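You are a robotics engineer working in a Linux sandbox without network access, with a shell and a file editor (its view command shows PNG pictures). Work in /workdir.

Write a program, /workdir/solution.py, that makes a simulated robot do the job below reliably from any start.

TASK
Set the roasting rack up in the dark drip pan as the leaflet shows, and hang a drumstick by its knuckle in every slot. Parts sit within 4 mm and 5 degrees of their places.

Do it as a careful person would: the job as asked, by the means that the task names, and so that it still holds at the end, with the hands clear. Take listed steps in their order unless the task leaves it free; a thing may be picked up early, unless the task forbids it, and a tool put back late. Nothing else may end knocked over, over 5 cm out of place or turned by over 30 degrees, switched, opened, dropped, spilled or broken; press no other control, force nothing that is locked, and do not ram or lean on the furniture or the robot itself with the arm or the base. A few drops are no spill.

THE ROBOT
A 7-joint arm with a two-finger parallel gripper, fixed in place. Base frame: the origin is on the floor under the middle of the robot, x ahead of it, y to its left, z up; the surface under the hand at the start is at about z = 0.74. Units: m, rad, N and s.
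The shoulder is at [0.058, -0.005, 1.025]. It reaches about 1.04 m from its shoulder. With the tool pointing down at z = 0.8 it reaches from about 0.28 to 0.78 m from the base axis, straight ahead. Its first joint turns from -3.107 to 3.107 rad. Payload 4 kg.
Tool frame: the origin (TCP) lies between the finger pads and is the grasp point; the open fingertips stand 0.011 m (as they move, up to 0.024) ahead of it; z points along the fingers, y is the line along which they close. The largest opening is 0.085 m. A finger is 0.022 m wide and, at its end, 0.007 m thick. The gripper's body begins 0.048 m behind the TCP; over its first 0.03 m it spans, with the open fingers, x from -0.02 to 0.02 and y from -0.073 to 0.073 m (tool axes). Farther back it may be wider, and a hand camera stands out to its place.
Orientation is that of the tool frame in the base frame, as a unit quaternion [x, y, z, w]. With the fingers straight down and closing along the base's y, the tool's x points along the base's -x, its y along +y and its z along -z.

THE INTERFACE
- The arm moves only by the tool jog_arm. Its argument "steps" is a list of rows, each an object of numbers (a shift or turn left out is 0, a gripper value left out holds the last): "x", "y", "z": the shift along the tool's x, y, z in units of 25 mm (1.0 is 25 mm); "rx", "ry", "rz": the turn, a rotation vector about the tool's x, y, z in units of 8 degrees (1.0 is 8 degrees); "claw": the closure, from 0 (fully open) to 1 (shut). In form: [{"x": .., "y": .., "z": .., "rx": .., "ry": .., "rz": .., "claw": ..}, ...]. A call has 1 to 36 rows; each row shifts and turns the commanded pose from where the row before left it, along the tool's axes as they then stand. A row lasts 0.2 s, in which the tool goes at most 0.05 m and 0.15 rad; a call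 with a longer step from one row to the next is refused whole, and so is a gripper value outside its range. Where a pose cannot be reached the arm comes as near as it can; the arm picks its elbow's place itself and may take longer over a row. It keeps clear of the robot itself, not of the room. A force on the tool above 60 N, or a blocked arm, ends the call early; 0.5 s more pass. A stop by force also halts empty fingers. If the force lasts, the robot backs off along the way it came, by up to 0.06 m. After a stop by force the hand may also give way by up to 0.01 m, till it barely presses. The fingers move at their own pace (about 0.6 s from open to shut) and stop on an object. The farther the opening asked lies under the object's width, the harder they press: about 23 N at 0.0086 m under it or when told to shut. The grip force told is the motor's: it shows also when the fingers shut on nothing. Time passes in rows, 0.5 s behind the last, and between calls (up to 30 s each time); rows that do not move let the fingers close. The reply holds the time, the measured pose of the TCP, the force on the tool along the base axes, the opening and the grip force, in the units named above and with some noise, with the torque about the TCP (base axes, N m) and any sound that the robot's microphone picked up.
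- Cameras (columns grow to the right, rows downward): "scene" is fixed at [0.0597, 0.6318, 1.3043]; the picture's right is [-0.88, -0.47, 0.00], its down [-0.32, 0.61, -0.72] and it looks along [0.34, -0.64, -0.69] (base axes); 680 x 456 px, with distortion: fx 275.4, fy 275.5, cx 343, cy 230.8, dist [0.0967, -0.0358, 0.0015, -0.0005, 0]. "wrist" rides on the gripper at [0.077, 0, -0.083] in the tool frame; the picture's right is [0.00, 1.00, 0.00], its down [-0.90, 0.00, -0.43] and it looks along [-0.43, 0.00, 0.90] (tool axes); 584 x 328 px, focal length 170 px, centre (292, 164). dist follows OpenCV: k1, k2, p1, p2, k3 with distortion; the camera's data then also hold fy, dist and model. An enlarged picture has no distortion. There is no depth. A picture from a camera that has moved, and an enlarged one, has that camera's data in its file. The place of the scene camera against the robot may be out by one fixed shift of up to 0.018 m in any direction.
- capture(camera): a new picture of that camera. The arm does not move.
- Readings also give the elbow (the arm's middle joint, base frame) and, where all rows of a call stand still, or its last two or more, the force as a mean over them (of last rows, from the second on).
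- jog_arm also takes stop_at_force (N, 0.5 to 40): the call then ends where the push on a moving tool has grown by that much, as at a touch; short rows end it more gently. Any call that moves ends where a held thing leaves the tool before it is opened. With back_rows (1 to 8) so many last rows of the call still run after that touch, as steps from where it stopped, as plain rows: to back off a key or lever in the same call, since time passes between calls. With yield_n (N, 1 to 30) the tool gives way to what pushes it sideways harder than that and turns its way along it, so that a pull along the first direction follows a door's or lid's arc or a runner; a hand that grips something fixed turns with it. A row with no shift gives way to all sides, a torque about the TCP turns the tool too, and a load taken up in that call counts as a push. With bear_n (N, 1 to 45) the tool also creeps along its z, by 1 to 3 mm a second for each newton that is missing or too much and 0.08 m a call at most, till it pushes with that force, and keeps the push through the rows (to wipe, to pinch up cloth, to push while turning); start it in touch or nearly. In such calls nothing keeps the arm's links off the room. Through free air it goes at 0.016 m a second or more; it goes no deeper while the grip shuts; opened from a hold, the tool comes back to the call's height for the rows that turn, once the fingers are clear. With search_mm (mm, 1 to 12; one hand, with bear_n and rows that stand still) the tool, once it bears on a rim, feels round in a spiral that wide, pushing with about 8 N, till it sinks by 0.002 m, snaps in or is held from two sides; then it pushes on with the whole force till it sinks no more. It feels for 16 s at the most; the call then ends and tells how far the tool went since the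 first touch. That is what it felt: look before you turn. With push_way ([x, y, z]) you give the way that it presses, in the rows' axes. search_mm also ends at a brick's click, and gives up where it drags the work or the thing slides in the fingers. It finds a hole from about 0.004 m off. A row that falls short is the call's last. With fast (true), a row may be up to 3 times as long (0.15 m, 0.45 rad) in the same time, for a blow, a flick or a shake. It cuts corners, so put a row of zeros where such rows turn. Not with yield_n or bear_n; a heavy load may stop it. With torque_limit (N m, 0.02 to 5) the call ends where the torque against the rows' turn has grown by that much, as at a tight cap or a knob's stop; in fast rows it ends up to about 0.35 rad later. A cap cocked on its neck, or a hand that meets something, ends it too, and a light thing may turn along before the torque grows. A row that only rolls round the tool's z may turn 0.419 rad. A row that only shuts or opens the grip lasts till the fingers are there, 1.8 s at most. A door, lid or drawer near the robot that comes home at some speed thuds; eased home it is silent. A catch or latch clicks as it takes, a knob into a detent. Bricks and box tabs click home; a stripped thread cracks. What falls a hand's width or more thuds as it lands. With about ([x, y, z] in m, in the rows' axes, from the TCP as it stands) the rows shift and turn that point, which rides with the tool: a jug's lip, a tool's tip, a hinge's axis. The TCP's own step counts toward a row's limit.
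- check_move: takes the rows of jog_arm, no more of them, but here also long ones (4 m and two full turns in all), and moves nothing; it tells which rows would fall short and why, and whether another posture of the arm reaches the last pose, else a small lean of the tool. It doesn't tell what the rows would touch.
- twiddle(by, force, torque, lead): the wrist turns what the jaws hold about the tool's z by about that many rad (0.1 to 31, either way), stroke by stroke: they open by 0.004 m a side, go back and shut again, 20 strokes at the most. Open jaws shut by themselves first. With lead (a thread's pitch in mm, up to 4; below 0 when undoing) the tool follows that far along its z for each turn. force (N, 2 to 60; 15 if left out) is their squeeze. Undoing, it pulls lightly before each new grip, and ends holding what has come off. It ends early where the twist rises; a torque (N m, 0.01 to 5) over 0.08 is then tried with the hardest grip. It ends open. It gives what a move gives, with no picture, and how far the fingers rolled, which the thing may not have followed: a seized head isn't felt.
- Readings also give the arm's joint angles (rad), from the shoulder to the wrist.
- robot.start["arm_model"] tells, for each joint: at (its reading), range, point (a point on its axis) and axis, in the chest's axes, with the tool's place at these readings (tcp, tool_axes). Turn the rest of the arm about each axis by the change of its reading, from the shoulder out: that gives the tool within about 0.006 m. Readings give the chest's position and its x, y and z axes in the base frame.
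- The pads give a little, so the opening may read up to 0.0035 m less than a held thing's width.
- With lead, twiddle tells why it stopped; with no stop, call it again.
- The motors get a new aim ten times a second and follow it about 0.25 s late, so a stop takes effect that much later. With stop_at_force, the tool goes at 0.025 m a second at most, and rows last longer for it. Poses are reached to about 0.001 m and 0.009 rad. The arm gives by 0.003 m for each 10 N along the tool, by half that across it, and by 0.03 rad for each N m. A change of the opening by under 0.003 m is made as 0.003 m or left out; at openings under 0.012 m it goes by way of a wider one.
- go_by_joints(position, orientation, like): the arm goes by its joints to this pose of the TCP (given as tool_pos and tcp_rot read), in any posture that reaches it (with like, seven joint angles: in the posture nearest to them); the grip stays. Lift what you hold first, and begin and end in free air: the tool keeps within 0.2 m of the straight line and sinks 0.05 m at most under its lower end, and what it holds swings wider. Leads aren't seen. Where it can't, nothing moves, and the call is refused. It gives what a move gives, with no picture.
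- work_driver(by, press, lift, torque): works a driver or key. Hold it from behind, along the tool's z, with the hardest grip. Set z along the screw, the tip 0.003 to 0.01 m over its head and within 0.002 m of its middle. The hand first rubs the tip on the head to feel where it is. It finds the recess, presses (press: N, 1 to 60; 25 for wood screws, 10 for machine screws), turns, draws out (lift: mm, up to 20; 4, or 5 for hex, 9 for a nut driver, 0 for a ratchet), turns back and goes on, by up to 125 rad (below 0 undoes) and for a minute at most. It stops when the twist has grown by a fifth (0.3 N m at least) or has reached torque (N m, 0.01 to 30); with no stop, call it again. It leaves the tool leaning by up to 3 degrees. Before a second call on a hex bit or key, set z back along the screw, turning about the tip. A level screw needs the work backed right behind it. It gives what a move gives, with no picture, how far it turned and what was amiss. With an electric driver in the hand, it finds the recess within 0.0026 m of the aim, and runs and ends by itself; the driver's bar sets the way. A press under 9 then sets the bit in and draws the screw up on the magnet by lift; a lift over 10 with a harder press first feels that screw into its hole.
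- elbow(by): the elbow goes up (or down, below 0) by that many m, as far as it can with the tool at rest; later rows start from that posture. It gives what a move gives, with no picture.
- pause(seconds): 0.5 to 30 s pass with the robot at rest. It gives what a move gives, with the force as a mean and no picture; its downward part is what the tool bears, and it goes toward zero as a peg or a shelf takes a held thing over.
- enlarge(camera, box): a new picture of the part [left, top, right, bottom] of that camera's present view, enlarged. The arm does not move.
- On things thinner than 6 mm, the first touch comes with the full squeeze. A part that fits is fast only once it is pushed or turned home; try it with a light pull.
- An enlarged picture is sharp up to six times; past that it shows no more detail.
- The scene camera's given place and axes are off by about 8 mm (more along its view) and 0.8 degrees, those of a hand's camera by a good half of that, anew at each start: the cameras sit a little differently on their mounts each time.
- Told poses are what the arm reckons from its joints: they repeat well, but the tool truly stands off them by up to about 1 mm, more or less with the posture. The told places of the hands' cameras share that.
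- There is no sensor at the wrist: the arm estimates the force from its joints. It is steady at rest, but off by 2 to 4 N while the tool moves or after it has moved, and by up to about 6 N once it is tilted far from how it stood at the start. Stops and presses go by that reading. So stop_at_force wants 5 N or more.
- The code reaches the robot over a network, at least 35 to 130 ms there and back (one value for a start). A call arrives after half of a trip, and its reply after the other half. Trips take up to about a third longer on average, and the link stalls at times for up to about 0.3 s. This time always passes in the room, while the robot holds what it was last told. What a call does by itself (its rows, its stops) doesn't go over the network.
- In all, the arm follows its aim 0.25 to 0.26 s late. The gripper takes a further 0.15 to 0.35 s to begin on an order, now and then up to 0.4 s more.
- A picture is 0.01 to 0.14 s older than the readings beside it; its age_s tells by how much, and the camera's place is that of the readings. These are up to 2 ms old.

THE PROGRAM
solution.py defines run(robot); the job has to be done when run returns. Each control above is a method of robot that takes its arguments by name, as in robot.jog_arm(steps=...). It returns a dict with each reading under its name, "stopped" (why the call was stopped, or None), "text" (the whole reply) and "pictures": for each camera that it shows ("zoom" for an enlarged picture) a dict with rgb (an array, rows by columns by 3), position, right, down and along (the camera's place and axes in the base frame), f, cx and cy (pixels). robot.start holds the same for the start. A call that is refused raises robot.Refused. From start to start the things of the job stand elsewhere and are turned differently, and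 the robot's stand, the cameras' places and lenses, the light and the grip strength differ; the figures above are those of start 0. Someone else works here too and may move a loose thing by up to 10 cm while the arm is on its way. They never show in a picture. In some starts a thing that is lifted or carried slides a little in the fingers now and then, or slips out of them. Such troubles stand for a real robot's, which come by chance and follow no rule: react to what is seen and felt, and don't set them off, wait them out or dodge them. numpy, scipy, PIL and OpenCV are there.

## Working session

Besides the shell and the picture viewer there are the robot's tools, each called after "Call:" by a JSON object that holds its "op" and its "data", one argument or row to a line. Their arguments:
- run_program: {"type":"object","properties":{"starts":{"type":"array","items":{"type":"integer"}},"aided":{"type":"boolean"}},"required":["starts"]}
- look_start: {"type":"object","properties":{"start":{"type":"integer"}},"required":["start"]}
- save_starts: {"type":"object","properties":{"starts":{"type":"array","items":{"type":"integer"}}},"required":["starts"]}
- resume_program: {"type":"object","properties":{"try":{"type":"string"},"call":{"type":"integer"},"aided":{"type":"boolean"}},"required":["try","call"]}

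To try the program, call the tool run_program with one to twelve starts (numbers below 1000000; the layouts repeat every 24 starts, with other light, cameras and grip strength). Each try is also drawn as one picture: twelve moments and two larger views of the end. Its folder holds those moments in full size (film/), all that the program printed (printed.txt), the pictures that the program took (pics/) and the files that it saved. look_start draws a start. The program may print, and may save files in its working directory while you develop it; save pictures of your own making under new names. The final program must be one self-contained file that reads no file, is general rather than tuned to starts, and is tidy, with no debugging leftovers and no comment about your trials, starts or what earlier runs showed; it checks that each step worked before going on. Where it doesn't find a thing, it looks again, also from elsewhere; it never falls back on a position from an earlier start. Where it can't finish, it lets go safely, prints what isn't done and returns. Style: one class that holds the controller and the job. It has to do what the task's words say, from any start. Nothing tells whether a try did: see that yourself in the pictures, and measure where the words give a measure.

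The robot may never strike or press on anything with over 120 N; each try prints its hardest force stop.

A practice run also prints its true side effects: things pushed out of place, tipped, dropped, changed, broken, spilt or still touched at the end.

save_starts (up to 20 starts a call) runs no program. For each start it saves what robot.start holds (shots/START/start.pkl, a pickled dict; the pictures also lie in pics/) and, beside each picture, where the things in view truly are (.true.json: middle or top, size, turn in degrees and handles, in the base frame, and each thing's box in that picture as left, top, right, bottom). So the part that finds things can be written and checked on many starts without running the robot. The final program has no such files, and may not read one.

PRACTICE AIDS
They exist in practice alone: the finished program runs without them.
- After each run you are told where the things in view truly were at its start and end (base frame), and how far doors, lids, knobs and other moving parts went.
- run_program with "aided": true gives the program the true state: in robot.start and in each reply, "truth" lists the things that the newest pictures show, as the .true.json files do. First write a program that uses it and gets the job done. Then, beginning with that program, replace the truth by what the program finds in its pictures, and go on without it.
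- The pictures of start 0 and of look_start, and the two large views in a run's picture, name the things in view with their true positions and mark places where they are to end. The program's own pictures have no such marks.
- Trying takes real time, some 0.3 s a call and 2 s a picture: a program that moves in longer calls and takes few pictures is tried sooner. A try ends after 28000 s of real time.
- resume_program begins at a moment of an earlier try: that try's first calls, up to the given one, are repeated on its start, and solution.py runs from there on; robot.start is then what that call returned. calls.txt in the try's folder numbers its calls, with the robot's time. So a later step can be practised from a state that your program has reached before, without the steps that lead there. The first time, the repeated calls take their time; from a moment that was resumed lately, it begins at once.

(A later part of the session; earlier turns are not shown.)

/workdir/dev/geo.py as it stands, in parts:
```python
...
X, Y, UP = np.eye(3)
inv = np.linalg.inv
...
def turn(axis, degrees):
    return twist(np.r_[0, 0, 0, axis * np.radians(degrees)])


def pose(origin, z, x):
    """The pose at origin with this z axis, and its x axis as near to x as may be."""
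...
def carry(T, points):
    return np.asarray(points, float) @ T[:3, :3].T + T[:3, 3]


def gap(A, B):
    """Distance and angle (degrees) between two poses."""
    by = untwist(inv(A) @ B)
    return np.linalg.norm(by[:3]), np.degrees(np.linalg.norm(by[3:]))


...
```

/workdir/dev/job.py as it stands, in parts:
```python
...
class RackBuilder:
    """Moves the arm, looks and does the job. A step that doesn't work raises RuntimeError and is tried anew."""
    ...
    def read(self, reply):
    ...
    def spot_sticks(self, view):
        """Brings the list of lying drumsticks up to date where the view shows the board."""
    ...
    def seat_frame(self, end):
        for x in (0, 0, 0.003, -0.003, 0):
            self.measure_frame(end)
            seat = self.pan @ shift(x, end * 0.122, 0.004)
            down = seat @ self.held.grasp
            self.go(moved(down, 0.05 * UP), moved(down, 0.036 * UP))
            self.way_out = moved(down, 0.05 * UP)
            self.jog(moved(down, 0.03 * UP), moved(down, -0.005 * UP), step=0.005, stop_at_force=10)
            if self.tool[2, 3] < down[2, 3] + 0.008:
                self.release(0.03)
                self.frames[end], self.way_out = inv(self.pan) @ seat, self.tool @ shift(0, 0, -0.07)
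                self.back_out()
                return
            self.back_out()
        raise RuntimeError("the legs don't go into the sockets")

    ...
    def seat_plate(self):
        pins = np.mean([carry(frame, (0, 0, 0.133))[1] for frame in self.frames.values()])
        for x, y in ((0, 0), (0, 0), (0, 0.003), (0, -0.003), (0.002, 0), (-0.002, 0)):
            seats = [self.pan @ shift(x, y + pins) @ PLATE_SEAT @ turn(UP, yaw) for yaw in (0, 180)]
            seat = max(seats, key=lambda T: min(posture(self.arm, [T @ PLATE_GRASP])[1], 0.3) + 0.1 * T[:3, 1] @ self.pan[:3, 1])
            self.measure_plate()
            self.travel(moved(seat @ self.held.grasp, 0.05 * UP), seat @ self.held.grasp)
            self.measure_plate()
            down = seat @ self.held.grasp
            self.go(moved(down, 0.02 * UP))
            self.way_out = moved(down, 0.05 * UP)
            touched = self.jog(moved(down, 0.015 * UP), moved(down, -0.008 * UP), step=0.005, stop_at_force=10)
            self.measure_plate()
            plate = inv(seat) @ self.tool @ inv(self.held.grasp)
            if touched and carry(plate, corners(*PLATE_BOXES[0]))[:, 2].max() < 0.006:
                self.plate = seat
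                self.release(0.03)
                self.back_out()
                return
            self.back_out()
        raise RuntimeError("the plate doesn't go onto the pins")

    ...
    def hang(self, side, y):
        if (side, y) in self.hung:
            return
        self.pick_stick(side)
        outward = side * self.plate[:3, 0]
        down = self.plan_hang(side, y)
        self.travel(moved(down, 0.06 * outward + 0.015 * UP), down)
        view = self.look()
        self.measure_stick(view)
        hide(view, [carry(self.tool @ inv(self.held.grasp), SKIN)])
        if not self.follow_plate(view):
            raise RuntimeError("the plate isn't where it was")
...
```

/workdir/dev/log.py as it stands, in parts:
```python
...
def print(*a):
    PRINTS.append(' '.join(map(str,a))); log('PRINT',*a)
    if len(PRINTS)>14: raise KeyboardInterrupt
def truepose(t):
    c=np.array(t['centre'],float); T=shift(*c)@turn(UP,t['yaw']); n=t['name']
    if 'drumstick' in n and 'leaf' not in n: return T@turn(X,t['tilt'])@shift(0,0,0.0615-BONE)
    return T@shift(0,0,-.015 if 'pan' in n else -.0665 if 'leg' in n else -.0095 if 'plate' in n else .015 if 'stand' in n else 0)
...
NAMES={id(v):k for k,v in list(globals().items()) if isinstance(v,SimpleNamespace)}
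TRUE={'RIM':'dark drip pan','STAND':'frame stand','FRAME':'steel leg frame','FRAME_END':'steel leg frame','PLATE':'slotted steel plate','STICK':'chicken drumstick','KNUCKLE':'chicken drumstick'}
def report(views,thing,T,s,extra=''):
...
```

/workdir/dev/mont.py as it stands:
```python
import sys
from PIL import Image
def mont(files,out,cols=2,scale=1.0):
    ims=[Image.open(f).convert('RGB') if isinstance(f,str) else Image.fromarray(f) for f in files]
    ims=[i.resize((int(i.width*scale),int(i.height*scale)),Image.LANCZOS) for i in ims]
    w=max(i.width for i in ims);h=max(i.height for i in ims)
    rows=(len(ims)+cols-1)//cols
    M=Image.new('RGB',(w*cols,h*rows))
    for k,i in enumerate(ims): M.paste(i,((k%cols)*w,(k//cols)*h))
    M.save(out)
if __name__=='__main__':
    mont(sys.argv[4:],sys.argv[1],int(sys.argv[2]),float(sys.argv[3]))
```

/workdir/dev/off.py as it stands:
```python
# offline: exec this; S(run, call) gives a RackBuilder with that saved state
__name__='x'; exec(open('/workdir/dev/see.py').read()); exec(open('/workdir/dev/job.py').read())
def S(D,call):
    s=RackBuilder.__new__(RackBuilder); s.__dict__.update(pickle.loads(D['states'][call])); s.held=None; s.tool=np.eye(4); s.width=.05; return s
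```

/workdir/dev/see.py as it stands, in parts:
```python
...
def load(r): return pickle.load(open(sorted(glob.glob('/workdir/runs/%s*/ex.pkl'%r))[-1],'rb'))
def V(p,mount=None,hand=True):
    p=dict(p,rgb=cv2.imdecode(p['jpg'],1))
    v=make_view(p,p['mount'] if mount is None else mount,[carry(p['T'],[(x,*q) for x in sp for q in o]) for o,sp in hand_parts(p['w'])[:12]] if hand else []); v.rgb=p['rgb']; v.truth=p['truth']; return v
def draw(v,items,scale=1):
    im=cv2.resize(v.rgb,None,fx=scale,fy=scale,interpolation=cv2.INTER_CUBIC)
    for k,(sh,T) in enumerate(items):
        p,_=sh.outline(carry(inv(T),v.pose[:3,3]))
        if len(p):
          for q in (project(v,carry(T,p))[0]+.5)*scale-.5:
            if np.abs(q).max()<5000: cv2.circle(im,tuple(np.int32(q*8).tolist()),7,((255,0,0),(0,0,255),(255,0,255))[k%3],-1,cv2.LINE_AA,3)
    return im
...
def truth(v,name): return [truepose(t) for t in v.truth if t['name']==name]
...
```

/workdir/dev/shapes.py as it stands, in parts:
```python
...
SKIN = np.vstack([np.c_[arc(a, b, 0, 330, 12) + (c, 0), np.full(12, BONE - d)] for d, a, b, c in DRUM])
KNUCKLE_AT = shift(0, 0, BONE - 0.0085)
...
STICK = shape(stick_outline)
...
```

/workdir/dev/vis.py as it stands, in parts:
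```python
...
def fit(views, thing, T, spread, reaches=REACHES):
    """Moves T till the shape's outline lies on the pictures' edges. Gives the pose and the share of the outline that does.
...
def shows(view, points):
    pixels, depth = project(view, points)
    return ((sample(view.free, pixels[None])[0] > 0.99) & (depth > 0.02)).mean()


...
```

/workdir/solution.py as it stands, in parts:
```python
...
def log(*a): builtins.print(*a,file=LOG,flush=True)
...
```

```bash
cd /workdir/dev; cat > ky.py <<'E'
exec(open('/workdir/dev/off.py').read())
import sys
def ky(run):
    D=load(run)
    for k,p in enumerate(D['pics']):
        if p['who']!='views' or not any(j==k and n=='KNUCKLE' for j,n,T,s in D['fits']): continue
        v=V(p,hand=False); TP=truth(v,'slotted steel plate')[0]; P=[T for j,n,T,s in D['fits'] if j<=k and n=='PLATE'][-1]
        if TP[:3,1]@P[:3,1]<0: TP=TP@turn(UP,180)
        tk=sorted([inv(TP)@T@KNUCKLE_AT for T in truth(v,'chicken drumstick') if T[2,3]>.8],key=lambda T:(T[0,3]>0,-T[1,3]))
        eye=carry(inv(TP),v.pose[:3,3])
        print(k,p['call'],'eye',np.rint(eye*1000),' '.join('%.1f/%.0f'%(1000*T[0,3],np.degrees(np.arctan2(T[1,0],T[0,0]))) for T in tk))
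ky(sys.argv[1])
E
python ky.py 021_start1 | head -50
```

```text
43 181 eye [-21. -17. 284.] -38.1/108 -44.2/89 -44.2/98
48 207 eye [-23. -15. 284.] -38.1/108 -44.2/89 -44.2/98
49 209 eye [ 40. -58. 276.] -38.1/108 -44.2/89 -44.2/98
55 240 eye [-21. -16. 284.] -38.1/108 -44.2/89 -44.2/98
56 242 eye [ 40. -60. 276.] -38.1/108 -44.2/89 -44.2/98
63 268 eye [-20. -16. 284.] -38.1/108 -44.2/89 -44.2/98 -33.4/98
65 308 eye [-22. -15. 284.] -38.0/2 -35.8/4 -39.9/-3 -38.2/4
66 310 eye [ 39. -59. 276.] -38.0/2 -35.8/4 -39.9/-3 -38.2/4
68 338 eye [-21. -15. 284.] -35.2/2 -35.8/4 -36.3/-9 -36.8/-6
69 340 eye [ 39. -59. 276.] -35.2/2 -35.8/4 -36.3/-9 -36.8/-6
71 360 eye [-20. -16. 284.] -34.5/2 -35.8/4 -34.9/-5 -35.4/5
72 362 eye [ 39. -59. 276.] -34.5/2 -35.8/4 -34.9/-5 -35.4/5
74 390 eye [-20. -15. 284.] -33.1/-12 -32.3/16 -37.0/5 -35.4/5
75 392 eye [ 39. -59. 276.] -33.1/-12 -32.3/16 -37.0/5 -35.4/5
77 428 eye [-20. -15. 284.] -35.9/18 -35.1/4 -35.6/-5 -35.4/-3
78 430 eye [ 40. -60. 276.] -35.9/18 -35.1/4 -35.6/-5 -35.4/-3
80 450 eye [-21. -15. 284.] -33.8/4 -32.9/35 -35.6/-5 -35.4/-3
81 452 eye [ 40. -59. 276.] -33.8/4 -32.9/35 -35.6/-5 -35.4/-3
83 464 eye [-21. -16. 283.] -33.8/4 -33.7/15 -35.6/-5 -35.4/-3
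85 468 eye [-22. -15. 284.] -33.8/4 -33.7/15 -35.6/-5 -35.4/-3
86 470 eye [ 40. -60. 276.] -33.8/4 -33.7/15 -35.6/-5 -35.4/-3
88 482 eye [-21. -16. 284.] -33.8/4 -33.7/15 -36.3/-3 -35.4/-3
89 484 eye [ 40. -59. 276.] -33.8/4 -33.7/15 -36.3/-3 -35.4/-3
91 512 eye [-21. -15. 284.] -33.1/-14 -34.4/2 -36.3/-3 -38.3/1
92 514 eye [ 41. -58. 276.] -33.1/-14 -34.4/2 -36.3/-3 -38.3/1
94 534 eye [-22. -15. 284.] -36.0/-0 -34.4/2 -36.3/-6 -38.3/1
96 554 eye [-22. -16. 284.] -36.0/-0 -36.5/-16 -36.3/-6 -36.2/-5
97 556 eye [ 39. -60. 276.] -36.0/-0 -36.5/-16 -36.3/-6 -36.2/-5
99 584 eye [-21. -16. 284.] -36.0/-0 -35.1/-21 -35.6/-1 -38.3/-1
104 609 eye [-22. -15. 284.] -36.0/-0 -35.1/-21 -35.6/-1 -38.3/-1
105 611 eye [ 39. -60. 276.] -36.0/-0 -35.1/-21 -35.6/-1 -38.3/-1
110 636 eye [-22. -15. 284.] -36.0/-0 -35.1/-21 -35.6/-1 -38.3/-1
119 682 eye [ -2.  -2. 256.] -36.0/-0 -35.1/-21 -35.6/-1 -38.3/-1 36.9/-110
128 728 eye [ -3.  -2. 257.] -36.0/-0 -35.1/-21 -35.6/-1 -38.3/-1 36.9/-110 36.4/-108
144 785 eye [-21. -16. 285.] -36.0/-0 -35.1/-21 -35.6/-1 -38.3/-1 36.9/-110 36.4/-108 37.2/-102
145 787 eye [ 40. -60. 277.] -36.0/-0 -35.1/-21 -35.6/-1 -38.3/-1 36.9/-110 36.4/-108 37.2/-102
155 822 eye [-21. -15. 285.] -36.0/-0 -35.1/-21 -35.6/-1 -38.3/-1 36.9/-110 36.4/-108 37.2/-102
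167 857 eye [-21. -16. 286.] -36.0/-0 -35.1/-21 -35.6/-1 -38.3/-1 36.9/-110 36.3/-108 37.2/-102 33.9/-81
171 903 eye [-88.  14. 325.] -36.0/-0 -35.1/-21 -35.6/-1 -37.6/-1 35.5/2 35.7/-0 35.8/2 35.3/-1
178 933 eye [ 39. -59. 277.] -36.0/-0 -35.1/-21 -35.6/-1 -38.3/-1 35.5/-4 35.7/-0 35.8/2 34.6/4
182 941 eye [-88.  15. 324.] -36.0/-0 -35.1/-21 -35.6/-1 -38.3/-1 35.5/-4 35.7/-0 35.8/2 34.6/4
185 963 eye [ 40. -58. 278.] -36.0/-0 -35.1/-21 -35.6/-1 -38.3/-1 34.1/-19 35.7/-0 34.4/6 34.6/4
186 965 eye [-88.  15. 324.] -36.0/-0 -35.1/-21 -35.6/-1 -38.3/-1 34.1/-19 35.7/-0 34.4/6 34.6/4
189 995 eye [ 40. -60. 277.] -36.0/-0 -35.1/-21 -35.6/-1 -38.3/-1 34.8/-3 34.2/11 35.1/-3 34.6/4
190 997 eye [-88.  15. 324.] -36.0/-0 -35.1/-21 -35.6/-1 -38.3/-1 34.8/-3 34.2/11 35.1/-3 34.6/4
193 1019 eye [ 38. -59. 277.] -36.0/-0 -35.1/-21 -35.6/-1 -37.6/-1 34.8/-3 35.7/3 35.1/-3 37.4/-5
197 1035 eye [-89.  14. 323.] -36.0/-0 -35.1/-21 -35.6/-1 -37.6/-1 34.8/-3 35.0/9 35.1/-3 37.4/-5
199 1063 eye [-22. -16. 285.] -36.0/-0 -35.1/-21 -35.6/-1 -37.6/-1 34.8/-3 35.0/-0 33.7/4 36.0/4
205 1078 eye [-89.  14. 324.] -36.0/-0 -35.1/-21 -35.6/-1 -37.6/-1 34.8/-3 35.0/-0 33.7/4 36.0/4
211 1093 eye [-87.  14. 324.] -36.0/-0 -35.1/-21 -35.6/-1 -37.6/-1 34.8/-3 35.0/-0 33.7/4 36.0/4
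```

```bash
cd /workdir/dev; python see.py 021_start1 2 1.5 71 72 199 205
```

```text
(no output)
```

View /workdir/m1.png

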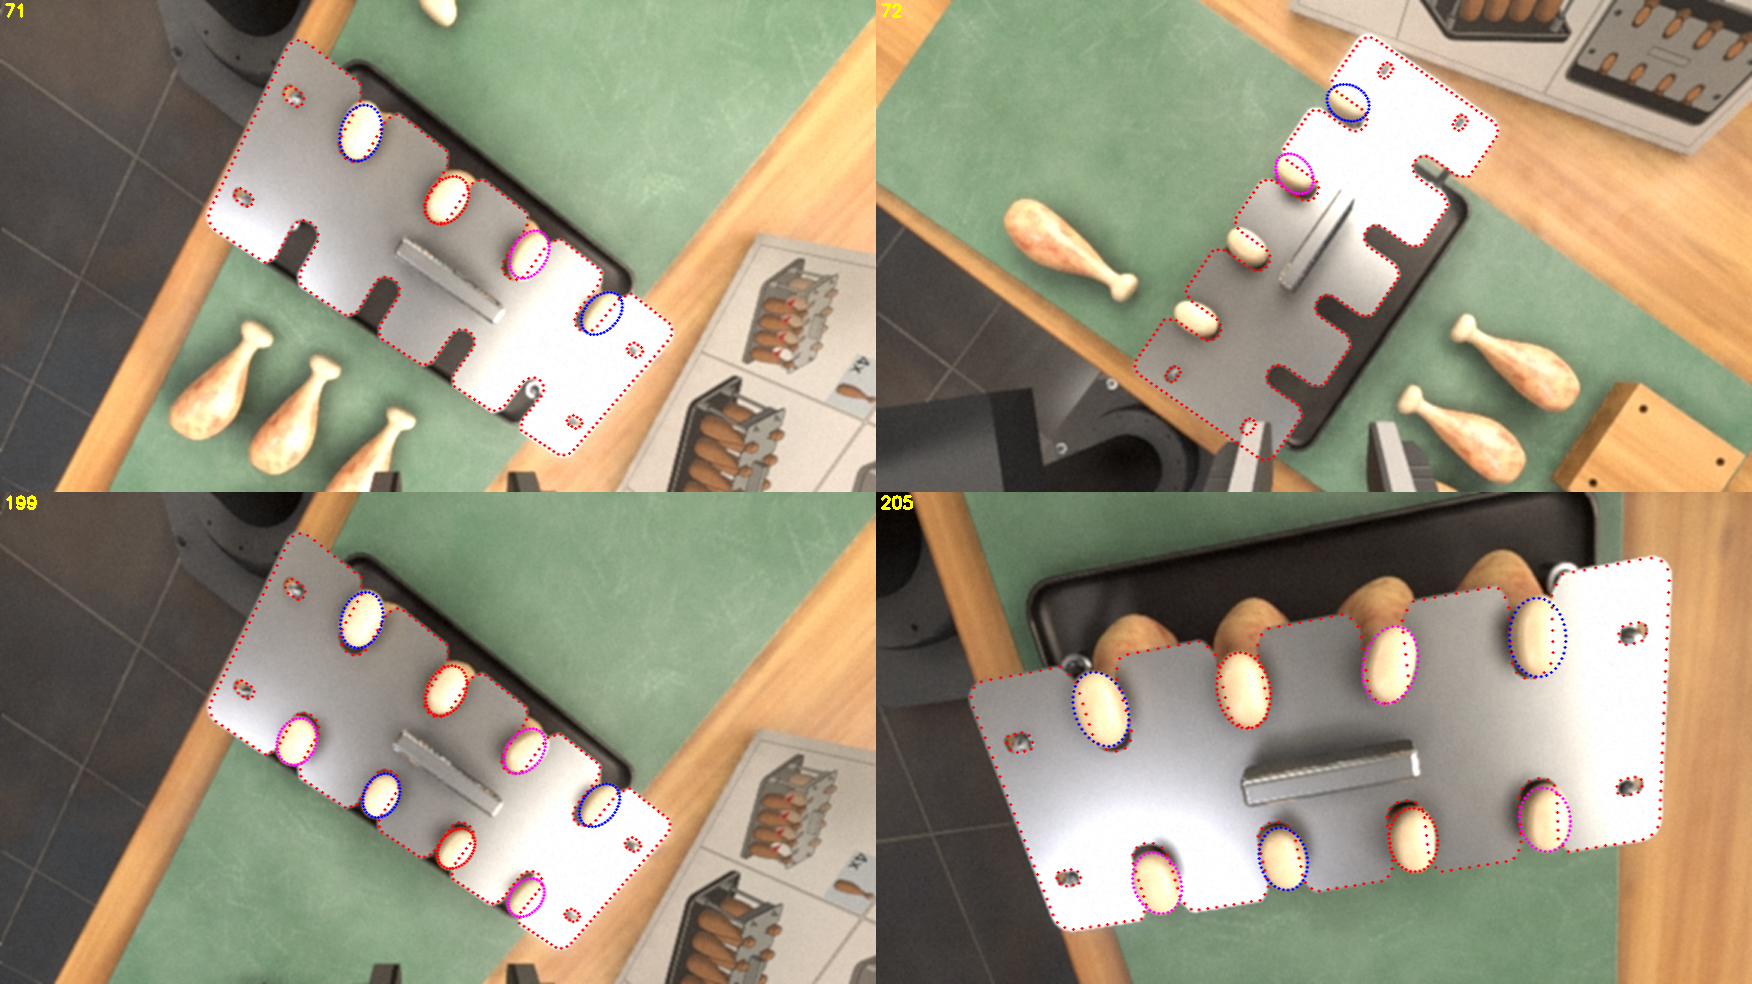

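```bash
cd /workdir/dev; for s in 0 4 5; do echo "== $s"; grep -E "^hang|took|inhand|STOP.*left|PRINT" ../runs/021_start$s/log.txt | sed -e 's/; the commanded.*//' | cut -c1-110 | awk '/^hang/{printf "\n%s ",$0; next}{sub(/^ +/,""); gsub(/ +/," "); printf "| %s ",$0}' | sed -e 's/PRINT Trouble with a drumstick: //g' | cut -c1-260 | head -16; echo; done; grep -h "STOP.*left" ../runs/021_start*/log.txt | head -3
```

```text
== 0
| took w 6.8 F 22.9 | took w 6.8 F 23.3 | took w 12.0 F 22.5 
hang [-1.0, 0.084] t=161 call=82 | took w 43.6 F 13.7 | inhand [ 0.5 -2.6 -1.6 0.8 -0.5 0.4] | STOP 186.5 stopped in row 4: the held thing left the tool | it slipped out of the fingers 
hang [-1.0, 0.084] t=197 call=94 | took w 43.6 F 13.6 | inhand [ 0.6 -2. -0.9 -2.4 -0.6 0.5] | inhand [ 0.1 -2.9 -0.5 -4.5 -0.5 0.6] | inhand [ 0.6 -1. -0.1 -2.9 -0.6 1.2] 
hang [-1.0, 0.028] t=252 call=118 | took w 43.6 F 13.4 | inhand [ 0.7 -2.6 -0.3 -1.4 -0.7 0.6] | STOP 279.5 stopped in row 6: the held thing left the tool | it slipped out of the fingers 
hang [-1.0, 0.028] t=290 call=132 | took w 43.6 F 14.8 | inhand [ 0.4 -1.3 0.2 -2.3 -1. 0.6] | inhand [ 0.2 -1.6 1.3 -4.2 -1. 1.1] | inhand [-0. -0.5 1.4 -3.2 -1. 1.5] 
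hang [-1.0, -0.028] t=344 call=156 | took w 43.6 F 13.9 | inhand [ 0.6 -1.8 0.3 -2. -0.5 0.6] | inhand [ 0.1 -2.1 1.9 -4.4 -0.1 0.8] | inhand [ 0.3 -0.5 1.6 -3.2 -0. 1.2] 
hang [-1.0, -0.084] t=400 call=181 | took w 43.6 F 13.5 | inhand [-0.4 0.5 -0.7 -2.5 -0.2 0.4] | the arm fell short | PRINT Trouble with letting go: the arm fell short | PRINT Trouble with letting go: the arm fell short | PRINT Trouble with letting go: the arm
hang [-1.0, -0.084] t=437 call=197 | the arm fell short | PRINT Trouble with letting go: the arm fell short | PRINT Trouble with letting go: the arm fell short | PRINT Trouble with letting go: the arm fell short 
hang [-1.0, -0.084] t=443 call=202 | the arm fell short | PRINT Trouble with letting go: the arm fell short | PRINT Trouble with letting go: the arm fell short | PRINT Trouble with letting go: the arm fell short 
hang [-1.0, -0.084] t=449 call=207 | the arm fell short | PRINT Trouble with letting go: the arm fell short | PRINT Trouble with letting go: the arm fell short | PRINT Trouble with letting go: the arm fell short 
hang [-1.0, -0.084] t=455 call=212 | the arm fell short | PRINT Trouble with letting go: the arm fell short | PRINT Trouble with letting go: the arm fell short | PRINT Trouble with letting go: the arm fell short | PRINT Not done: a drumstick. | PRINT Trouble w
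hang [-1.0, 0.084] t=485 call=237 
hang [-1.0, 0.028] t=485 call=237 
hang [-1.0, -0.028] t=485 call=237 
hang [-1.0, -0.084] t=485 call=237 | the arm fell short | PRINT Trouble with letting go: the arm fell short | PRINT Trouble with letting go: the arm fell short | PRINT Trouble with letting go: the arm fell short 
hang [-1.0, -0.084] t=491 call=242 | the arm fell short | PRINT Trouble with letting go: the arm fell short | PRINT Trouble with letting go: the arm fell short | PRINT Trouble with letting go: the arm fell short 

== 4
| PRINT Trouble with finding the pan: the views of the pan disagree | took w 6.8 F 39.5 | took w 6.8 F 39.9 | took w 12.0 F 39.8 
hang [-1.0, 0.084] t=202 call=102 | took w 42.8 F 29.7 | inhand [ 0.2 -10.4 -1. 26.6 -0.5 0.2] | STOP 225.6 stopped in row 5: the held thing left the tool | it slipped out of the fingers 
hang [-1.0, 0.084] t=236 call=114 | took w 42.8 F 23.4 | inhand [ 0.5 -9.9 -1.6 17.5 -0.3 0.4] | inhand [ 0.3 -7.7 -1.1 7.8 0.1 0.4] | inhand [ -0.7 -10.3 1.8 -10.8 0.6 0.4] | it slid in the fingers 
hang [-1.0, 0.084] t=299 call=142 | took w 41.6 F 22.2 | inhand [-0.7 -2.5 -0.3 0.3 0.8 0.3] | STOP 321.3 stopped in row 4: the held thing left the tool | it slipped out of the fingers 
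hang [-1.0, 0.084] t=332 call=154 | took w 42.4 F 29.1 | inhand [ 0.5 -10.2 -1.5 19.2 -0.1 0.5] | the arm fell short | PRINT Trouble with letting go: the arm fell short 
hang [-1.0, 0.084] t=387 call=177 | took w 42.4 F 29.4 | inhand [ 0.3 -9.5 -1.4 17.8 -0.4 0.2] | inhand [ 0.1 -7.4 -1.7 8.3 -0.3 0.2] | inhand [ 0.2 -5.8 -1.7 6. -0.9 0.3] 
hang [-1.0, 0.028] t=441 call=202 | took w 42.4 F 29.3 | inhand [ 0.4 -9.2 -1.6 17.5 0.2 0.2] | STOP 467.9 stopped in row 10: the held thing left the tool | it slipped out of the fingers 
hang [-1.0, 0.028] t=482 call=218 | took w 42.4 F 28.6 | inhand [-0.5 -3. 0.1 -4.4 0.5 0. ] | inhand [ 0.2 -0.9 -0.6 -3. 0.1 0.6] | inhand [-0.6 -1.7 -0.6 -3.2 0.7 0.9] | the arm fell short | PRINT Trouble with letting go: there is no free way | PRINT Trouble 
hang [-1.0, 0.028] t=525 call=238 | there is no free way | PRINT Trouble with letting go: there is no free way | PRINT Trouble with letting go: there is no free way | PRINT Trouble with letting go: there is no free way 
hang [-1.0, 0.028] t=527 call=239 | there is no free way | PRINT Trouble with letting go: there is no free way | PRINT Trouble with letting go: there is no free way | PRINT Trouble with letting go: there is no free way 
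hang [-1.0, 0.028] t=530 call=240 | there is no free way | PRINT Trouble with letting go: there is no free way | PRINT Trouble with letting go: there is no free way | PRINT Trouble with letting go: there is no free way | PRINT Not done: a drumstick. 
hang [-1.0, -0.028] t=532 call=241 | there is no free way | PRINT Trouble with letting go: there is no free way | PRINT Trouble with letting go: there is no free way | PRINT Trouble with letting go: there is no free way 
hang [-1.0, -0.028] t=534 call=242 | there is no free way | PRINT Trouble with letting go: there is no free way | PRINT Trouble with letting go: there is no free way | PRINT Trouble with letting go: there is no free way 
hang [-1.0, -0.028] t=537 call=243 | there is no free way | PRINT Trouble with letting go: there is no free way | PRINT Trouble with letting go: there is no free way | PRINT Trouble with letting go: there is no free way 
hang [-1.0, -0.028] t=540 call=244 | there is no free way | PRINT Trouble with letting go: there is no free way | PRINT Trouble with letting go: there is no free way | PRINT Trouble with letting go: there is no free way 
hang [-1.0, -0.028] t=542 call=245 | there is no free way | PRINT Trouble with letting go: there is no free way | PRINT Trouble with letting go: there is no free way | PRINT Trouble with letting go: there is no free way | PRINT Not done: a drumstick. 

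== 5
| took w 6.7 F 34.8 | took w 6.7 F 34.3 | took w 11.8 F 34.8 
hang [-1.0, 0.084] t=154 call=84 | took w 42.9 F 32.1 | inhand [-0. -3.9 -0.7 -2.8 -0.2 -0. ] | inhand [ 0.2 -4.1 -1.1 -0. -0.5 0. ] | inhand [ 0.7 -5.1 -2.5 3.6 -1. 0.4] 
hang [-1.0, 0.028] t=208 call=110 | took w 42.2 F 30.0 | inhand [ 0.5 -1.8 -0.4 -1.1 -0.8 0.2] | inhand [ 0.7 -4. -1.3 1.9 -0.7 0.2] | inhand [ 0.9 -2.9 -1.1 0.6 -1. 0.5] 
hang [-1.0, -0.028] t=260 call=134 | took w 41.1 F 27.2 | inhand [ -0.8 -10.9 -1.1 30.5 2.9 0.6] | it can't be hung as it is held 
hang [-1.0, -0.028] t=302 call=149 | took w 42.5 F 32.1 | inhand [ 0.7 -1.2 0.2 -2.4 -0.4 0.4] | inhand [ 0.3 -4.3 -0.9 0.7 0.1 0.5] | the arm fell short 
hang [-1.0, -0.028] t=363 call=176 | took w 41.4 F 19.4 | inhand [-0.8 -6.6 -0.3 16.4 2.1 0.4] | inhand [ 0.4 -8.7 -2.5 10. 0.1 0.6] | inhand [ 0.9 -8.6 -2.3 10.1 -0.3 0.8] | it doesn't hang in its slot 
hang [-1.0, -0.028] t=420 call=204 | took w 42.9 F 32.3 | inhand [ 0.7 -1.3 -0.1 -2.1 -0.3 0.1] | inhand [ 0.3 -7.1 -1. 15. -0. 0.2] | inhand [ -0.4 -10. -0.2 2. 0.2 -0. ] | it slid in the fingers 
hang [-1.0, -0.028] t=482 call=232 | took w 41.1 F 27.7 | inhand [ -0.5 -4.9 -0.3 -19.9 1.8 -0.5] | inhand [-1.2 -5.7 0.4 -2.6 1.1 -0.5] | inhand [-1.1 -2.8 0.4 0.8 1.5 -0.5] 
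hang [-1.0, -0.084] t=518 call=253 | took w 41.4 F 20.2 | inhand [ 0.3 -2.1 0.2 -1.5 0. -0.2] | inhand [-0.4 -1.5 0.9 -1.2 0.7 -0. ] | inhand [ 0.7 -4.6 -1.4 4. -0.3 0.4] | it slid in the fingers | STOP 589.0 stopped in row 6: the held thing left the tool | PR
hang [-1.0, -0.084] t=591 call=278 | took w 41.4 F 18.4 | inhand [ -0.2 -5. -2.1 -16.3 0.6 -0.1] | inhand [ 0. -6. -2.2 1.2 0.4 -0.1] | inhand [-0.3 -6.3 -1.8 1.6 0.7 -0.1] 
hang [1.0, 0.084] t=771 call=366 | took w 42.2 F 29.8 | inhand [ 1.1 -4.1 -1. -4.8 -0.2 0.2] | inhand [ 1.7 -7.8 -2.2 -1.9 -0.5 0.4] | inhand [ 1.3 -7.2 -1.9 -0.6 -0.1 0.7] 
hang [1.0, 0.028] t=800 call=386 | the drumsticks don't stay in place 
hang [1.0, 0.028] t=854 call=413 | the drumsticks don't stay in place 
hang [1.0, 0.028] t=904 call=438 | the drumsticks don't stay in place 
hang [1.0, 0.028] t=957 call=465 | the drumsticks don't stay in place 
hang [1.0, 0.028] t=1010 call=492 | the drumsticks don't stay in place | PRINT Not done: a drumstick. 

    STOP 186.5 stopped in row 4: the held thing left the tool; the commanded pose is now the measured one 
    STOP 279.5 stopped in row 6: the held thing left the tool; the commanded pose is now the measured one 
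    STOP 225.6 stopped in row 5: the held thing left the tool; the commanded pose is now the measured one 
```

```bash
cd /workdir/dev; cat > sl.py <<'E'
exec(open('/workdir/dev/off.py').read())
import sys
for r in sys.argv[1:]:
    D=load(r); print('==',r); line=''
    for k,p in enumerate(D['pics'][:140]):
        G=inv(p['T']); t=p['truth']
        def near(n): return min([truepose(x) for x in t if x['name']==n],key=lambda T:gap(T,p['T'])[0],default=None)
        if p['who'] in('pick_stick','hang') and .038<p['w']<.047:
            T=near('chicken drumstick'); A=G@T
            if p['who']=='pick_stick': line+='\n %d'%k
            line+=' [%s x%.0f z%.0f p%.0f]'%(p['who'][0],1000*A[0,3],1000*A[2,3],np.degrees(np.arctan2(A[2,2],A[0,2])))
        elif p['who']=='measure_frame':
            x=min([x for x in t if x['name']=='steel leg frame'],key=lambda x:np.linalg.norm(np.subtract(x['centre'],p['T'][:3,3]))); line+=' F%s t%.0f'%(np.rint(1000*carry(G,x['centre'])).astype(int),x['tilt'])
        elif p['who']=='measure_plate':
            x=[x for x in t if x['name']=='slotted steel plate'][0]; line+=' P%s t%.0f'%(np.rint(1000*carry(G,x['centre'])).astype(int),x['tilt'])
    print(line)
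E
python sl.py 021_start0 021_start4 021_start5 021_start3
```

```text
== 021_start0
 F[23  0 39] t3 F[24  0 40] t4 P[-5  0 18] t0 P[-5  0 18] t1 P[-5  0 18] t0
 24 [p x1 z12 p-4]
 27 [p x0 z12 p-4] [h x-0 z12 p-3] [h x0 z12 p-3]
 34 [p x1 z12 p-3]
 37 [p x1 z11 p-4] [h x1 z11 p-3] [h x1 z11 p-3]
 43 [p x1 z11 p-4] [h x2 z11 p-4] [h x1 z11 p-3]
 49 [p x-0 z10 p-4]
== 021_start4
 F[25  1 37] t0 F[24  0 40] t4 P[-5  0 19] t1 P[-5  0 19] t0 P[-5  0 22] t0
 34 [p x1 z14 p7]
 37 [p x1 z11 p-4] [h x1 z8 p7] [h x1 z12 p-2]
 42 [p x1 z10 p-3]
 45 [p x1 z12 p-4]
 48 [p x1 z11 p-4] [h x1 z7 p8] [h x0 z11 p-3]
 55 [p x1 z11 p-4]
 59 [p x1 z12 p-4] [h x-1 z10 p1] [h x-1 z10 p1]
== 021_start5
 F[24  0 38] t0 F[22  0 37] t0 P[-6  0 20] t1 P[-6  0 20] t0 P[-6  0 19] t0
 25 [p x1 z12 p-4] [h x-0 z12 p-4] [h x-1 z12 p-4]
 31 [p x0 z11 p-4] [h x1 z11 p-4] [h x0 z12 p-4]
 37 [p x1 z12 p-3]
 40 [p x0 z11 p-4] [h x1 z11 p-3]
 44 [p x1 z12 p-3] [h x1 z10 p3] [h x1 z11 p-3]
 51 [p x0 z12 p-4] [h x1 z15 p10] [h x0 z13 p11]
 56 [p x0 z12 p-4] [h x0 z12 p-1] [h x0 z12 p0]
 61 [p x1 z12 p-4] [h x0 z11 p-3] [h x1 z11 p-3]
 66 [p x-1 z10 p-4] [h x-1 z12 p-1] [h x-0 z12 p-2]
 74 [p x0 z13 p-8] [h x0 z12 p-5] [h x1 z11 p-4]
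== 021_start3
 F[25  1 37] t0 F[25  1 38] t0 P[-4 -1 18] t10 P[-3  0 18] t1 P[-3  0 18] t0
 24 [p x1 z10 p-4] [h x0 z11 p-3] [h x0 z9 p-12]
 29 [p x2 z11 p-4] [h x1 z11 p-0] [h x1 z11 p1]
 34 [p x2 z10 p-3] [h x2 z12 p1] [h x1 z11 p1]
 40 [p x1 z11 p-4]
 44 [p x-0 z13 p-4] [h x1 z11 p-2] [h x1 z11 p-3]
 49 [p x-0 z10 p-3] [h x-0 z11 p1] [h x0 z12 p0]
 54 [p x-1 z12 p-4] [h x0 z11 p-2] [h x-0 z11 p-1]
 59 [p x1 z11 p-4] [h x1 z12 p-3] [h x1 z12 p-3]
```

```bash
cd /workdir/dev; cat > sp.py <<'E'
exec(open('/workdir/dev/off.py').read())
import os,time
def data():
    if os.path.exists('/tmp/sp.pkl'): return pickle.load(open('/tmp/sp.pkl','rb'))
    out=[]
    for r in ['021_start%d'%s for s in range(6)]:
        D=load(r); L=open('/workdir/runs/%s/log.txt'%r).read().splitlines()
        ks=[int(l.split()[1]) for l in L if l.startswith('    sticks')]; seen=set(); n=0
        for k in ks:
            p=D['pics'][k]; key=tuple(np.rint(p['T'][:3,3]*50))+(len([t for t in p['truth'] if t['name']=='chicken drumstick' and t['centre'][2]<.8]),)
            c=[c for c in D['states'] if c<=p['call']]
            if key in seen or not c or n>15: continue
            seen.add(key); n+=1; out.append((r,k,p,D['states'][max(c)]))
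    pickle.dump(out,open('/tmp/sp.pkl','wb')); return out
def test(only=None):
    errs=[]; t0=time.time()
    for r,k,p,st in data():
        if only and r[-1] not in only: continue
        s=RackBuilder.__new__(RackBuilder); s.__dict__.update(pickle.loads(st)); s.lying=[]; s.held=None; v=V(p); s.spot_sticks(v); msg=''
        ts=[T for T in truth(v,'chicken drumstick') if T[2,3]<.8]
        for T in ts:
            m=[A for A in s.lying if gap(A,T)[0]<.015 and A[:3,2]@T[:3,2]>.9]; sh=shows(v,carry(T,SKIN))
            if m: errs.append([*((m[0]-T)[:3,3]*1000),np.degrees(np.arccos(m[0][:3,2]@T[:3,2])),np.linalg.norm((m[0]-T)[:3,3])*1000])
            elif sh>.85: msg+=' MISS %s tilt %.0f sh %.2f sc %.2f;'%(np.rint(carry(inv(s.board),T[:3,3])*1000),np.degrees(np.arccos(T[2,2])),sh,max(fit([v],STICK,(T if abs(T[2,1])>.7 else T@turn(UP,90))@turn(UP,a),(4,0,4,0,5,0))[1] for a in(0,180)))
        for A in s.lying:
            if not any(gap(A,T)[0]<.015 and A[:3,2]@T[:3,2]>.9 for T in ts): msg+=' FALSE %s;'%np.rint(carry(inv(s.board),A[:3,3])*1000)
        if msg: print(r[-1],k,p['who'],msg)
    e=np.array(errs); print(len(e),'mean',e.mean(0),'sd',e.std(0),'max',np.abs(e).max(0),'t',time.time()-t0)
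if len(sys.argv)>1: test(sys.argv[1])
E
python sp.py 012345
```

```text
0 23 pick_stick  MISS [-213. -113.   20.] tilt 96 sh 1.00 sc 0.81; MISS [-208.  -38.   20.] tilt 96 sh 1.00 sc 0.89;
0 32 pick_stick  MISS [-213. -113.   20.] tilt 96 sh 1.00 sc 0.85; MISS [-208.  -38.   20.] tilt 96 sh 1.00 sc 0.93; MISS [-206.  120.   21.] tilt 97 sh 1.00 sc 0.25;
0 33 pick_stick  MISS [-206.  120.   21.] tilt 97 sh 0.94 sc 0.39;
1 24 pick_stick  MISS [-213. -114.   20.] tilt 96 sh 1.00 sc 0.70; MISS [-208.  -40.   20.] tilt 96 sh 1.00 sc 0.85; MISS [-206.  112.   20.] tilt 96 sh 1.00 sc 0.60;
1 29 pick_stick  MISS [-208.  -40.   20.] tilt 96 sh 1.00 sc 0.68; MISS [-209.   33.   20.] tilt 96 sh 1.00 sc 0.60;
1 34 pick_stick  MISS [-208.  -40.   20.] tilt 96 sh 1.00 sc 0.52;
1 44 pick_stick  MISS [ 216. -113.   20.] tilt 96 sh 0.94 sc 0.76;
1 50 pick_stick  MISS [215.  37.  20.] tilt 96 sh 1.00 sc 0.57; MISS [214. 110.  20.] tilt 96 sh 1.00 sc 0.58;
1 100 pick_stick  MISS [ 216. -113.   20.] tilt 96 sh 1.00 sc 0.86; MISS [211.  40.  20.] tilt 96 sh 1.00 sc 0.61;
1 106 pick_stick  MISS [208. -40.  20.] tilt 96 sh 1.00 sc 0.60; MISS [215.  39.  20.] tilt 96 sh 1.00 sc 0.63;
1 120 pick_stick  MISS [ 216. -113.   20.] tilt 96 sh 1.00 sc 0.58; MISS [207. -41.  20.] tilt 96 sh 1.00 sc 0.65;
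2 23 pick_stick  MISS [-208.  -39.   20.] tilt 96 sh 1.00 sc 0.91;
3 23 pick_stick  MISS [-213. -111.   20.] tilt 96 sh 1.00 sc 0.79; MISS [-207.  -37.   20.] tilt 96 sh 1.00 sc 0.87;
3 28 pick_stick  MISS [-213. -111.   20.] tilt 96 sh 1.00 sc 0.84; MISS [-213.  112.   20.] tilt 96 sh 0.94 sc 0.74;
3 33 pick_stick  MISS [-213. -111.   20.] tilt 96 sh 0.97 sc 0.78; MISS [-207.  -37.   20.] tilt 96 sh 1.00 sc 0.90;
4 17 survey  MISS [214. 110.  20.] tilt 96 sh 1.00 sc 0.50;
4 33 pick_stick  MISS [-213. -112.   20.] tilt 96 sh 1.00 sc 0.81; MISS [-208.  -38.   20.] tilt 96 sh 1.00 sc 0.85;
4 36 pick_stick  MISS [-208.   35.   20.] tilt 96 sh 1.00 sc 0.74; MISS [-197.  115.   20.] tilt 96 sh 1.00 sc 0.52;
4 44 pick_stick  MISS [-213.   42.   20.] tilt 96 sh 1.00 sc 0.58; MISS [-226.  114.   20.] tilt 97 sh 1.00 sc 0.33;
4 47 pick_stick  MISS [-213. -112.   20.] tilt 96 sh 1.00 sc 0.82;
4 53 pick_stick  MISS [-224.  115.   20.] tilt 97 sh 1.00 sc 0.23;
4 54 pick_stick  MISS [-224.  115.   20.] tilt 97 sh 1.00 sc 0.37;
4 58 pick_stick  MISS [-224.  115.   20.] tilt 97 sh 0.95 sc 0.39;
5 24 pick_stick  MISS [-213. -112.   20.] tilt 96 sh 1.00 sc 0.83; MISS [-208.  -38.   20.] tilt 96 sh 1.00 sc 0.90;
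5 65 pick_stick  MISS [184.  69.  20.] tilt 97 sh 1.00 sc 0.18;
5 73 pick_stick  MISS [184.  69.  20.] tilt 97 sh 1.00 sc 0.21;
5 78 views  MISS [184.  69.  20.] tilt 97 sh 1.00 sc 0.38; FALSE [221.  77.  20.];
5 79 views  MISS [184.  69.  20.] tilt 97 sh 1.00 sc 0.35; FALSE [220.  78.  20.];
5 80 pick_stick  MISS [184.  69.  20.] tilt 97 sh 1.00 sc 0.23;
5 101 pick_stick  MISS [184.  69.  20.] tilt 97 sh 1.00 sc 0.24;
5 273 views  MISS [184.  69.  20.] tilt 97 sh 1.00 sc 0.52; FALSE [221.  78.  20.];
163 mean [ 0.69 -0.33 -0.09  0.9   2.05] sd [2.27 1.55 0.3  2.19 2.01] max [ 9.44  4.85  1.52 18.3  10.62] t 60.96920871734619
```

```bash
cd /workdir/dev; cat > sp2.py <<'E'
import sys; A=sys.argv[1:]; sys.argv=sys.argv[:1]
exec(open('/workdir/dev/sp.py').read())
ims=[]
for r,k,p,st in data():
    if '%s:%d'%(r[-1],k) not in A: continue
    s=RackBuilder.__new__(RackBuilder); s.__dict__.update(pickle.loads(st)); s.lying=[]; s.held=None; v=V(p); s.spot_sticks(v)
    v.rgb=np.uint8(v.rgb*(.55+.45*v.free[...,None]))
    im=draw(v,[(STICK,T) for T in s.lying],1.5); cv2.putText(im,'%s:%d'%(r[-1],k),(4,16),0,.55,(255,255,0),2); ims.append(im)
mont(ims,'/workdir/m1.png',2,1)
E
python sp2.py 0:32 1:24 1:50 4:44 5:78 5:80
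```

```text
(no output)
```

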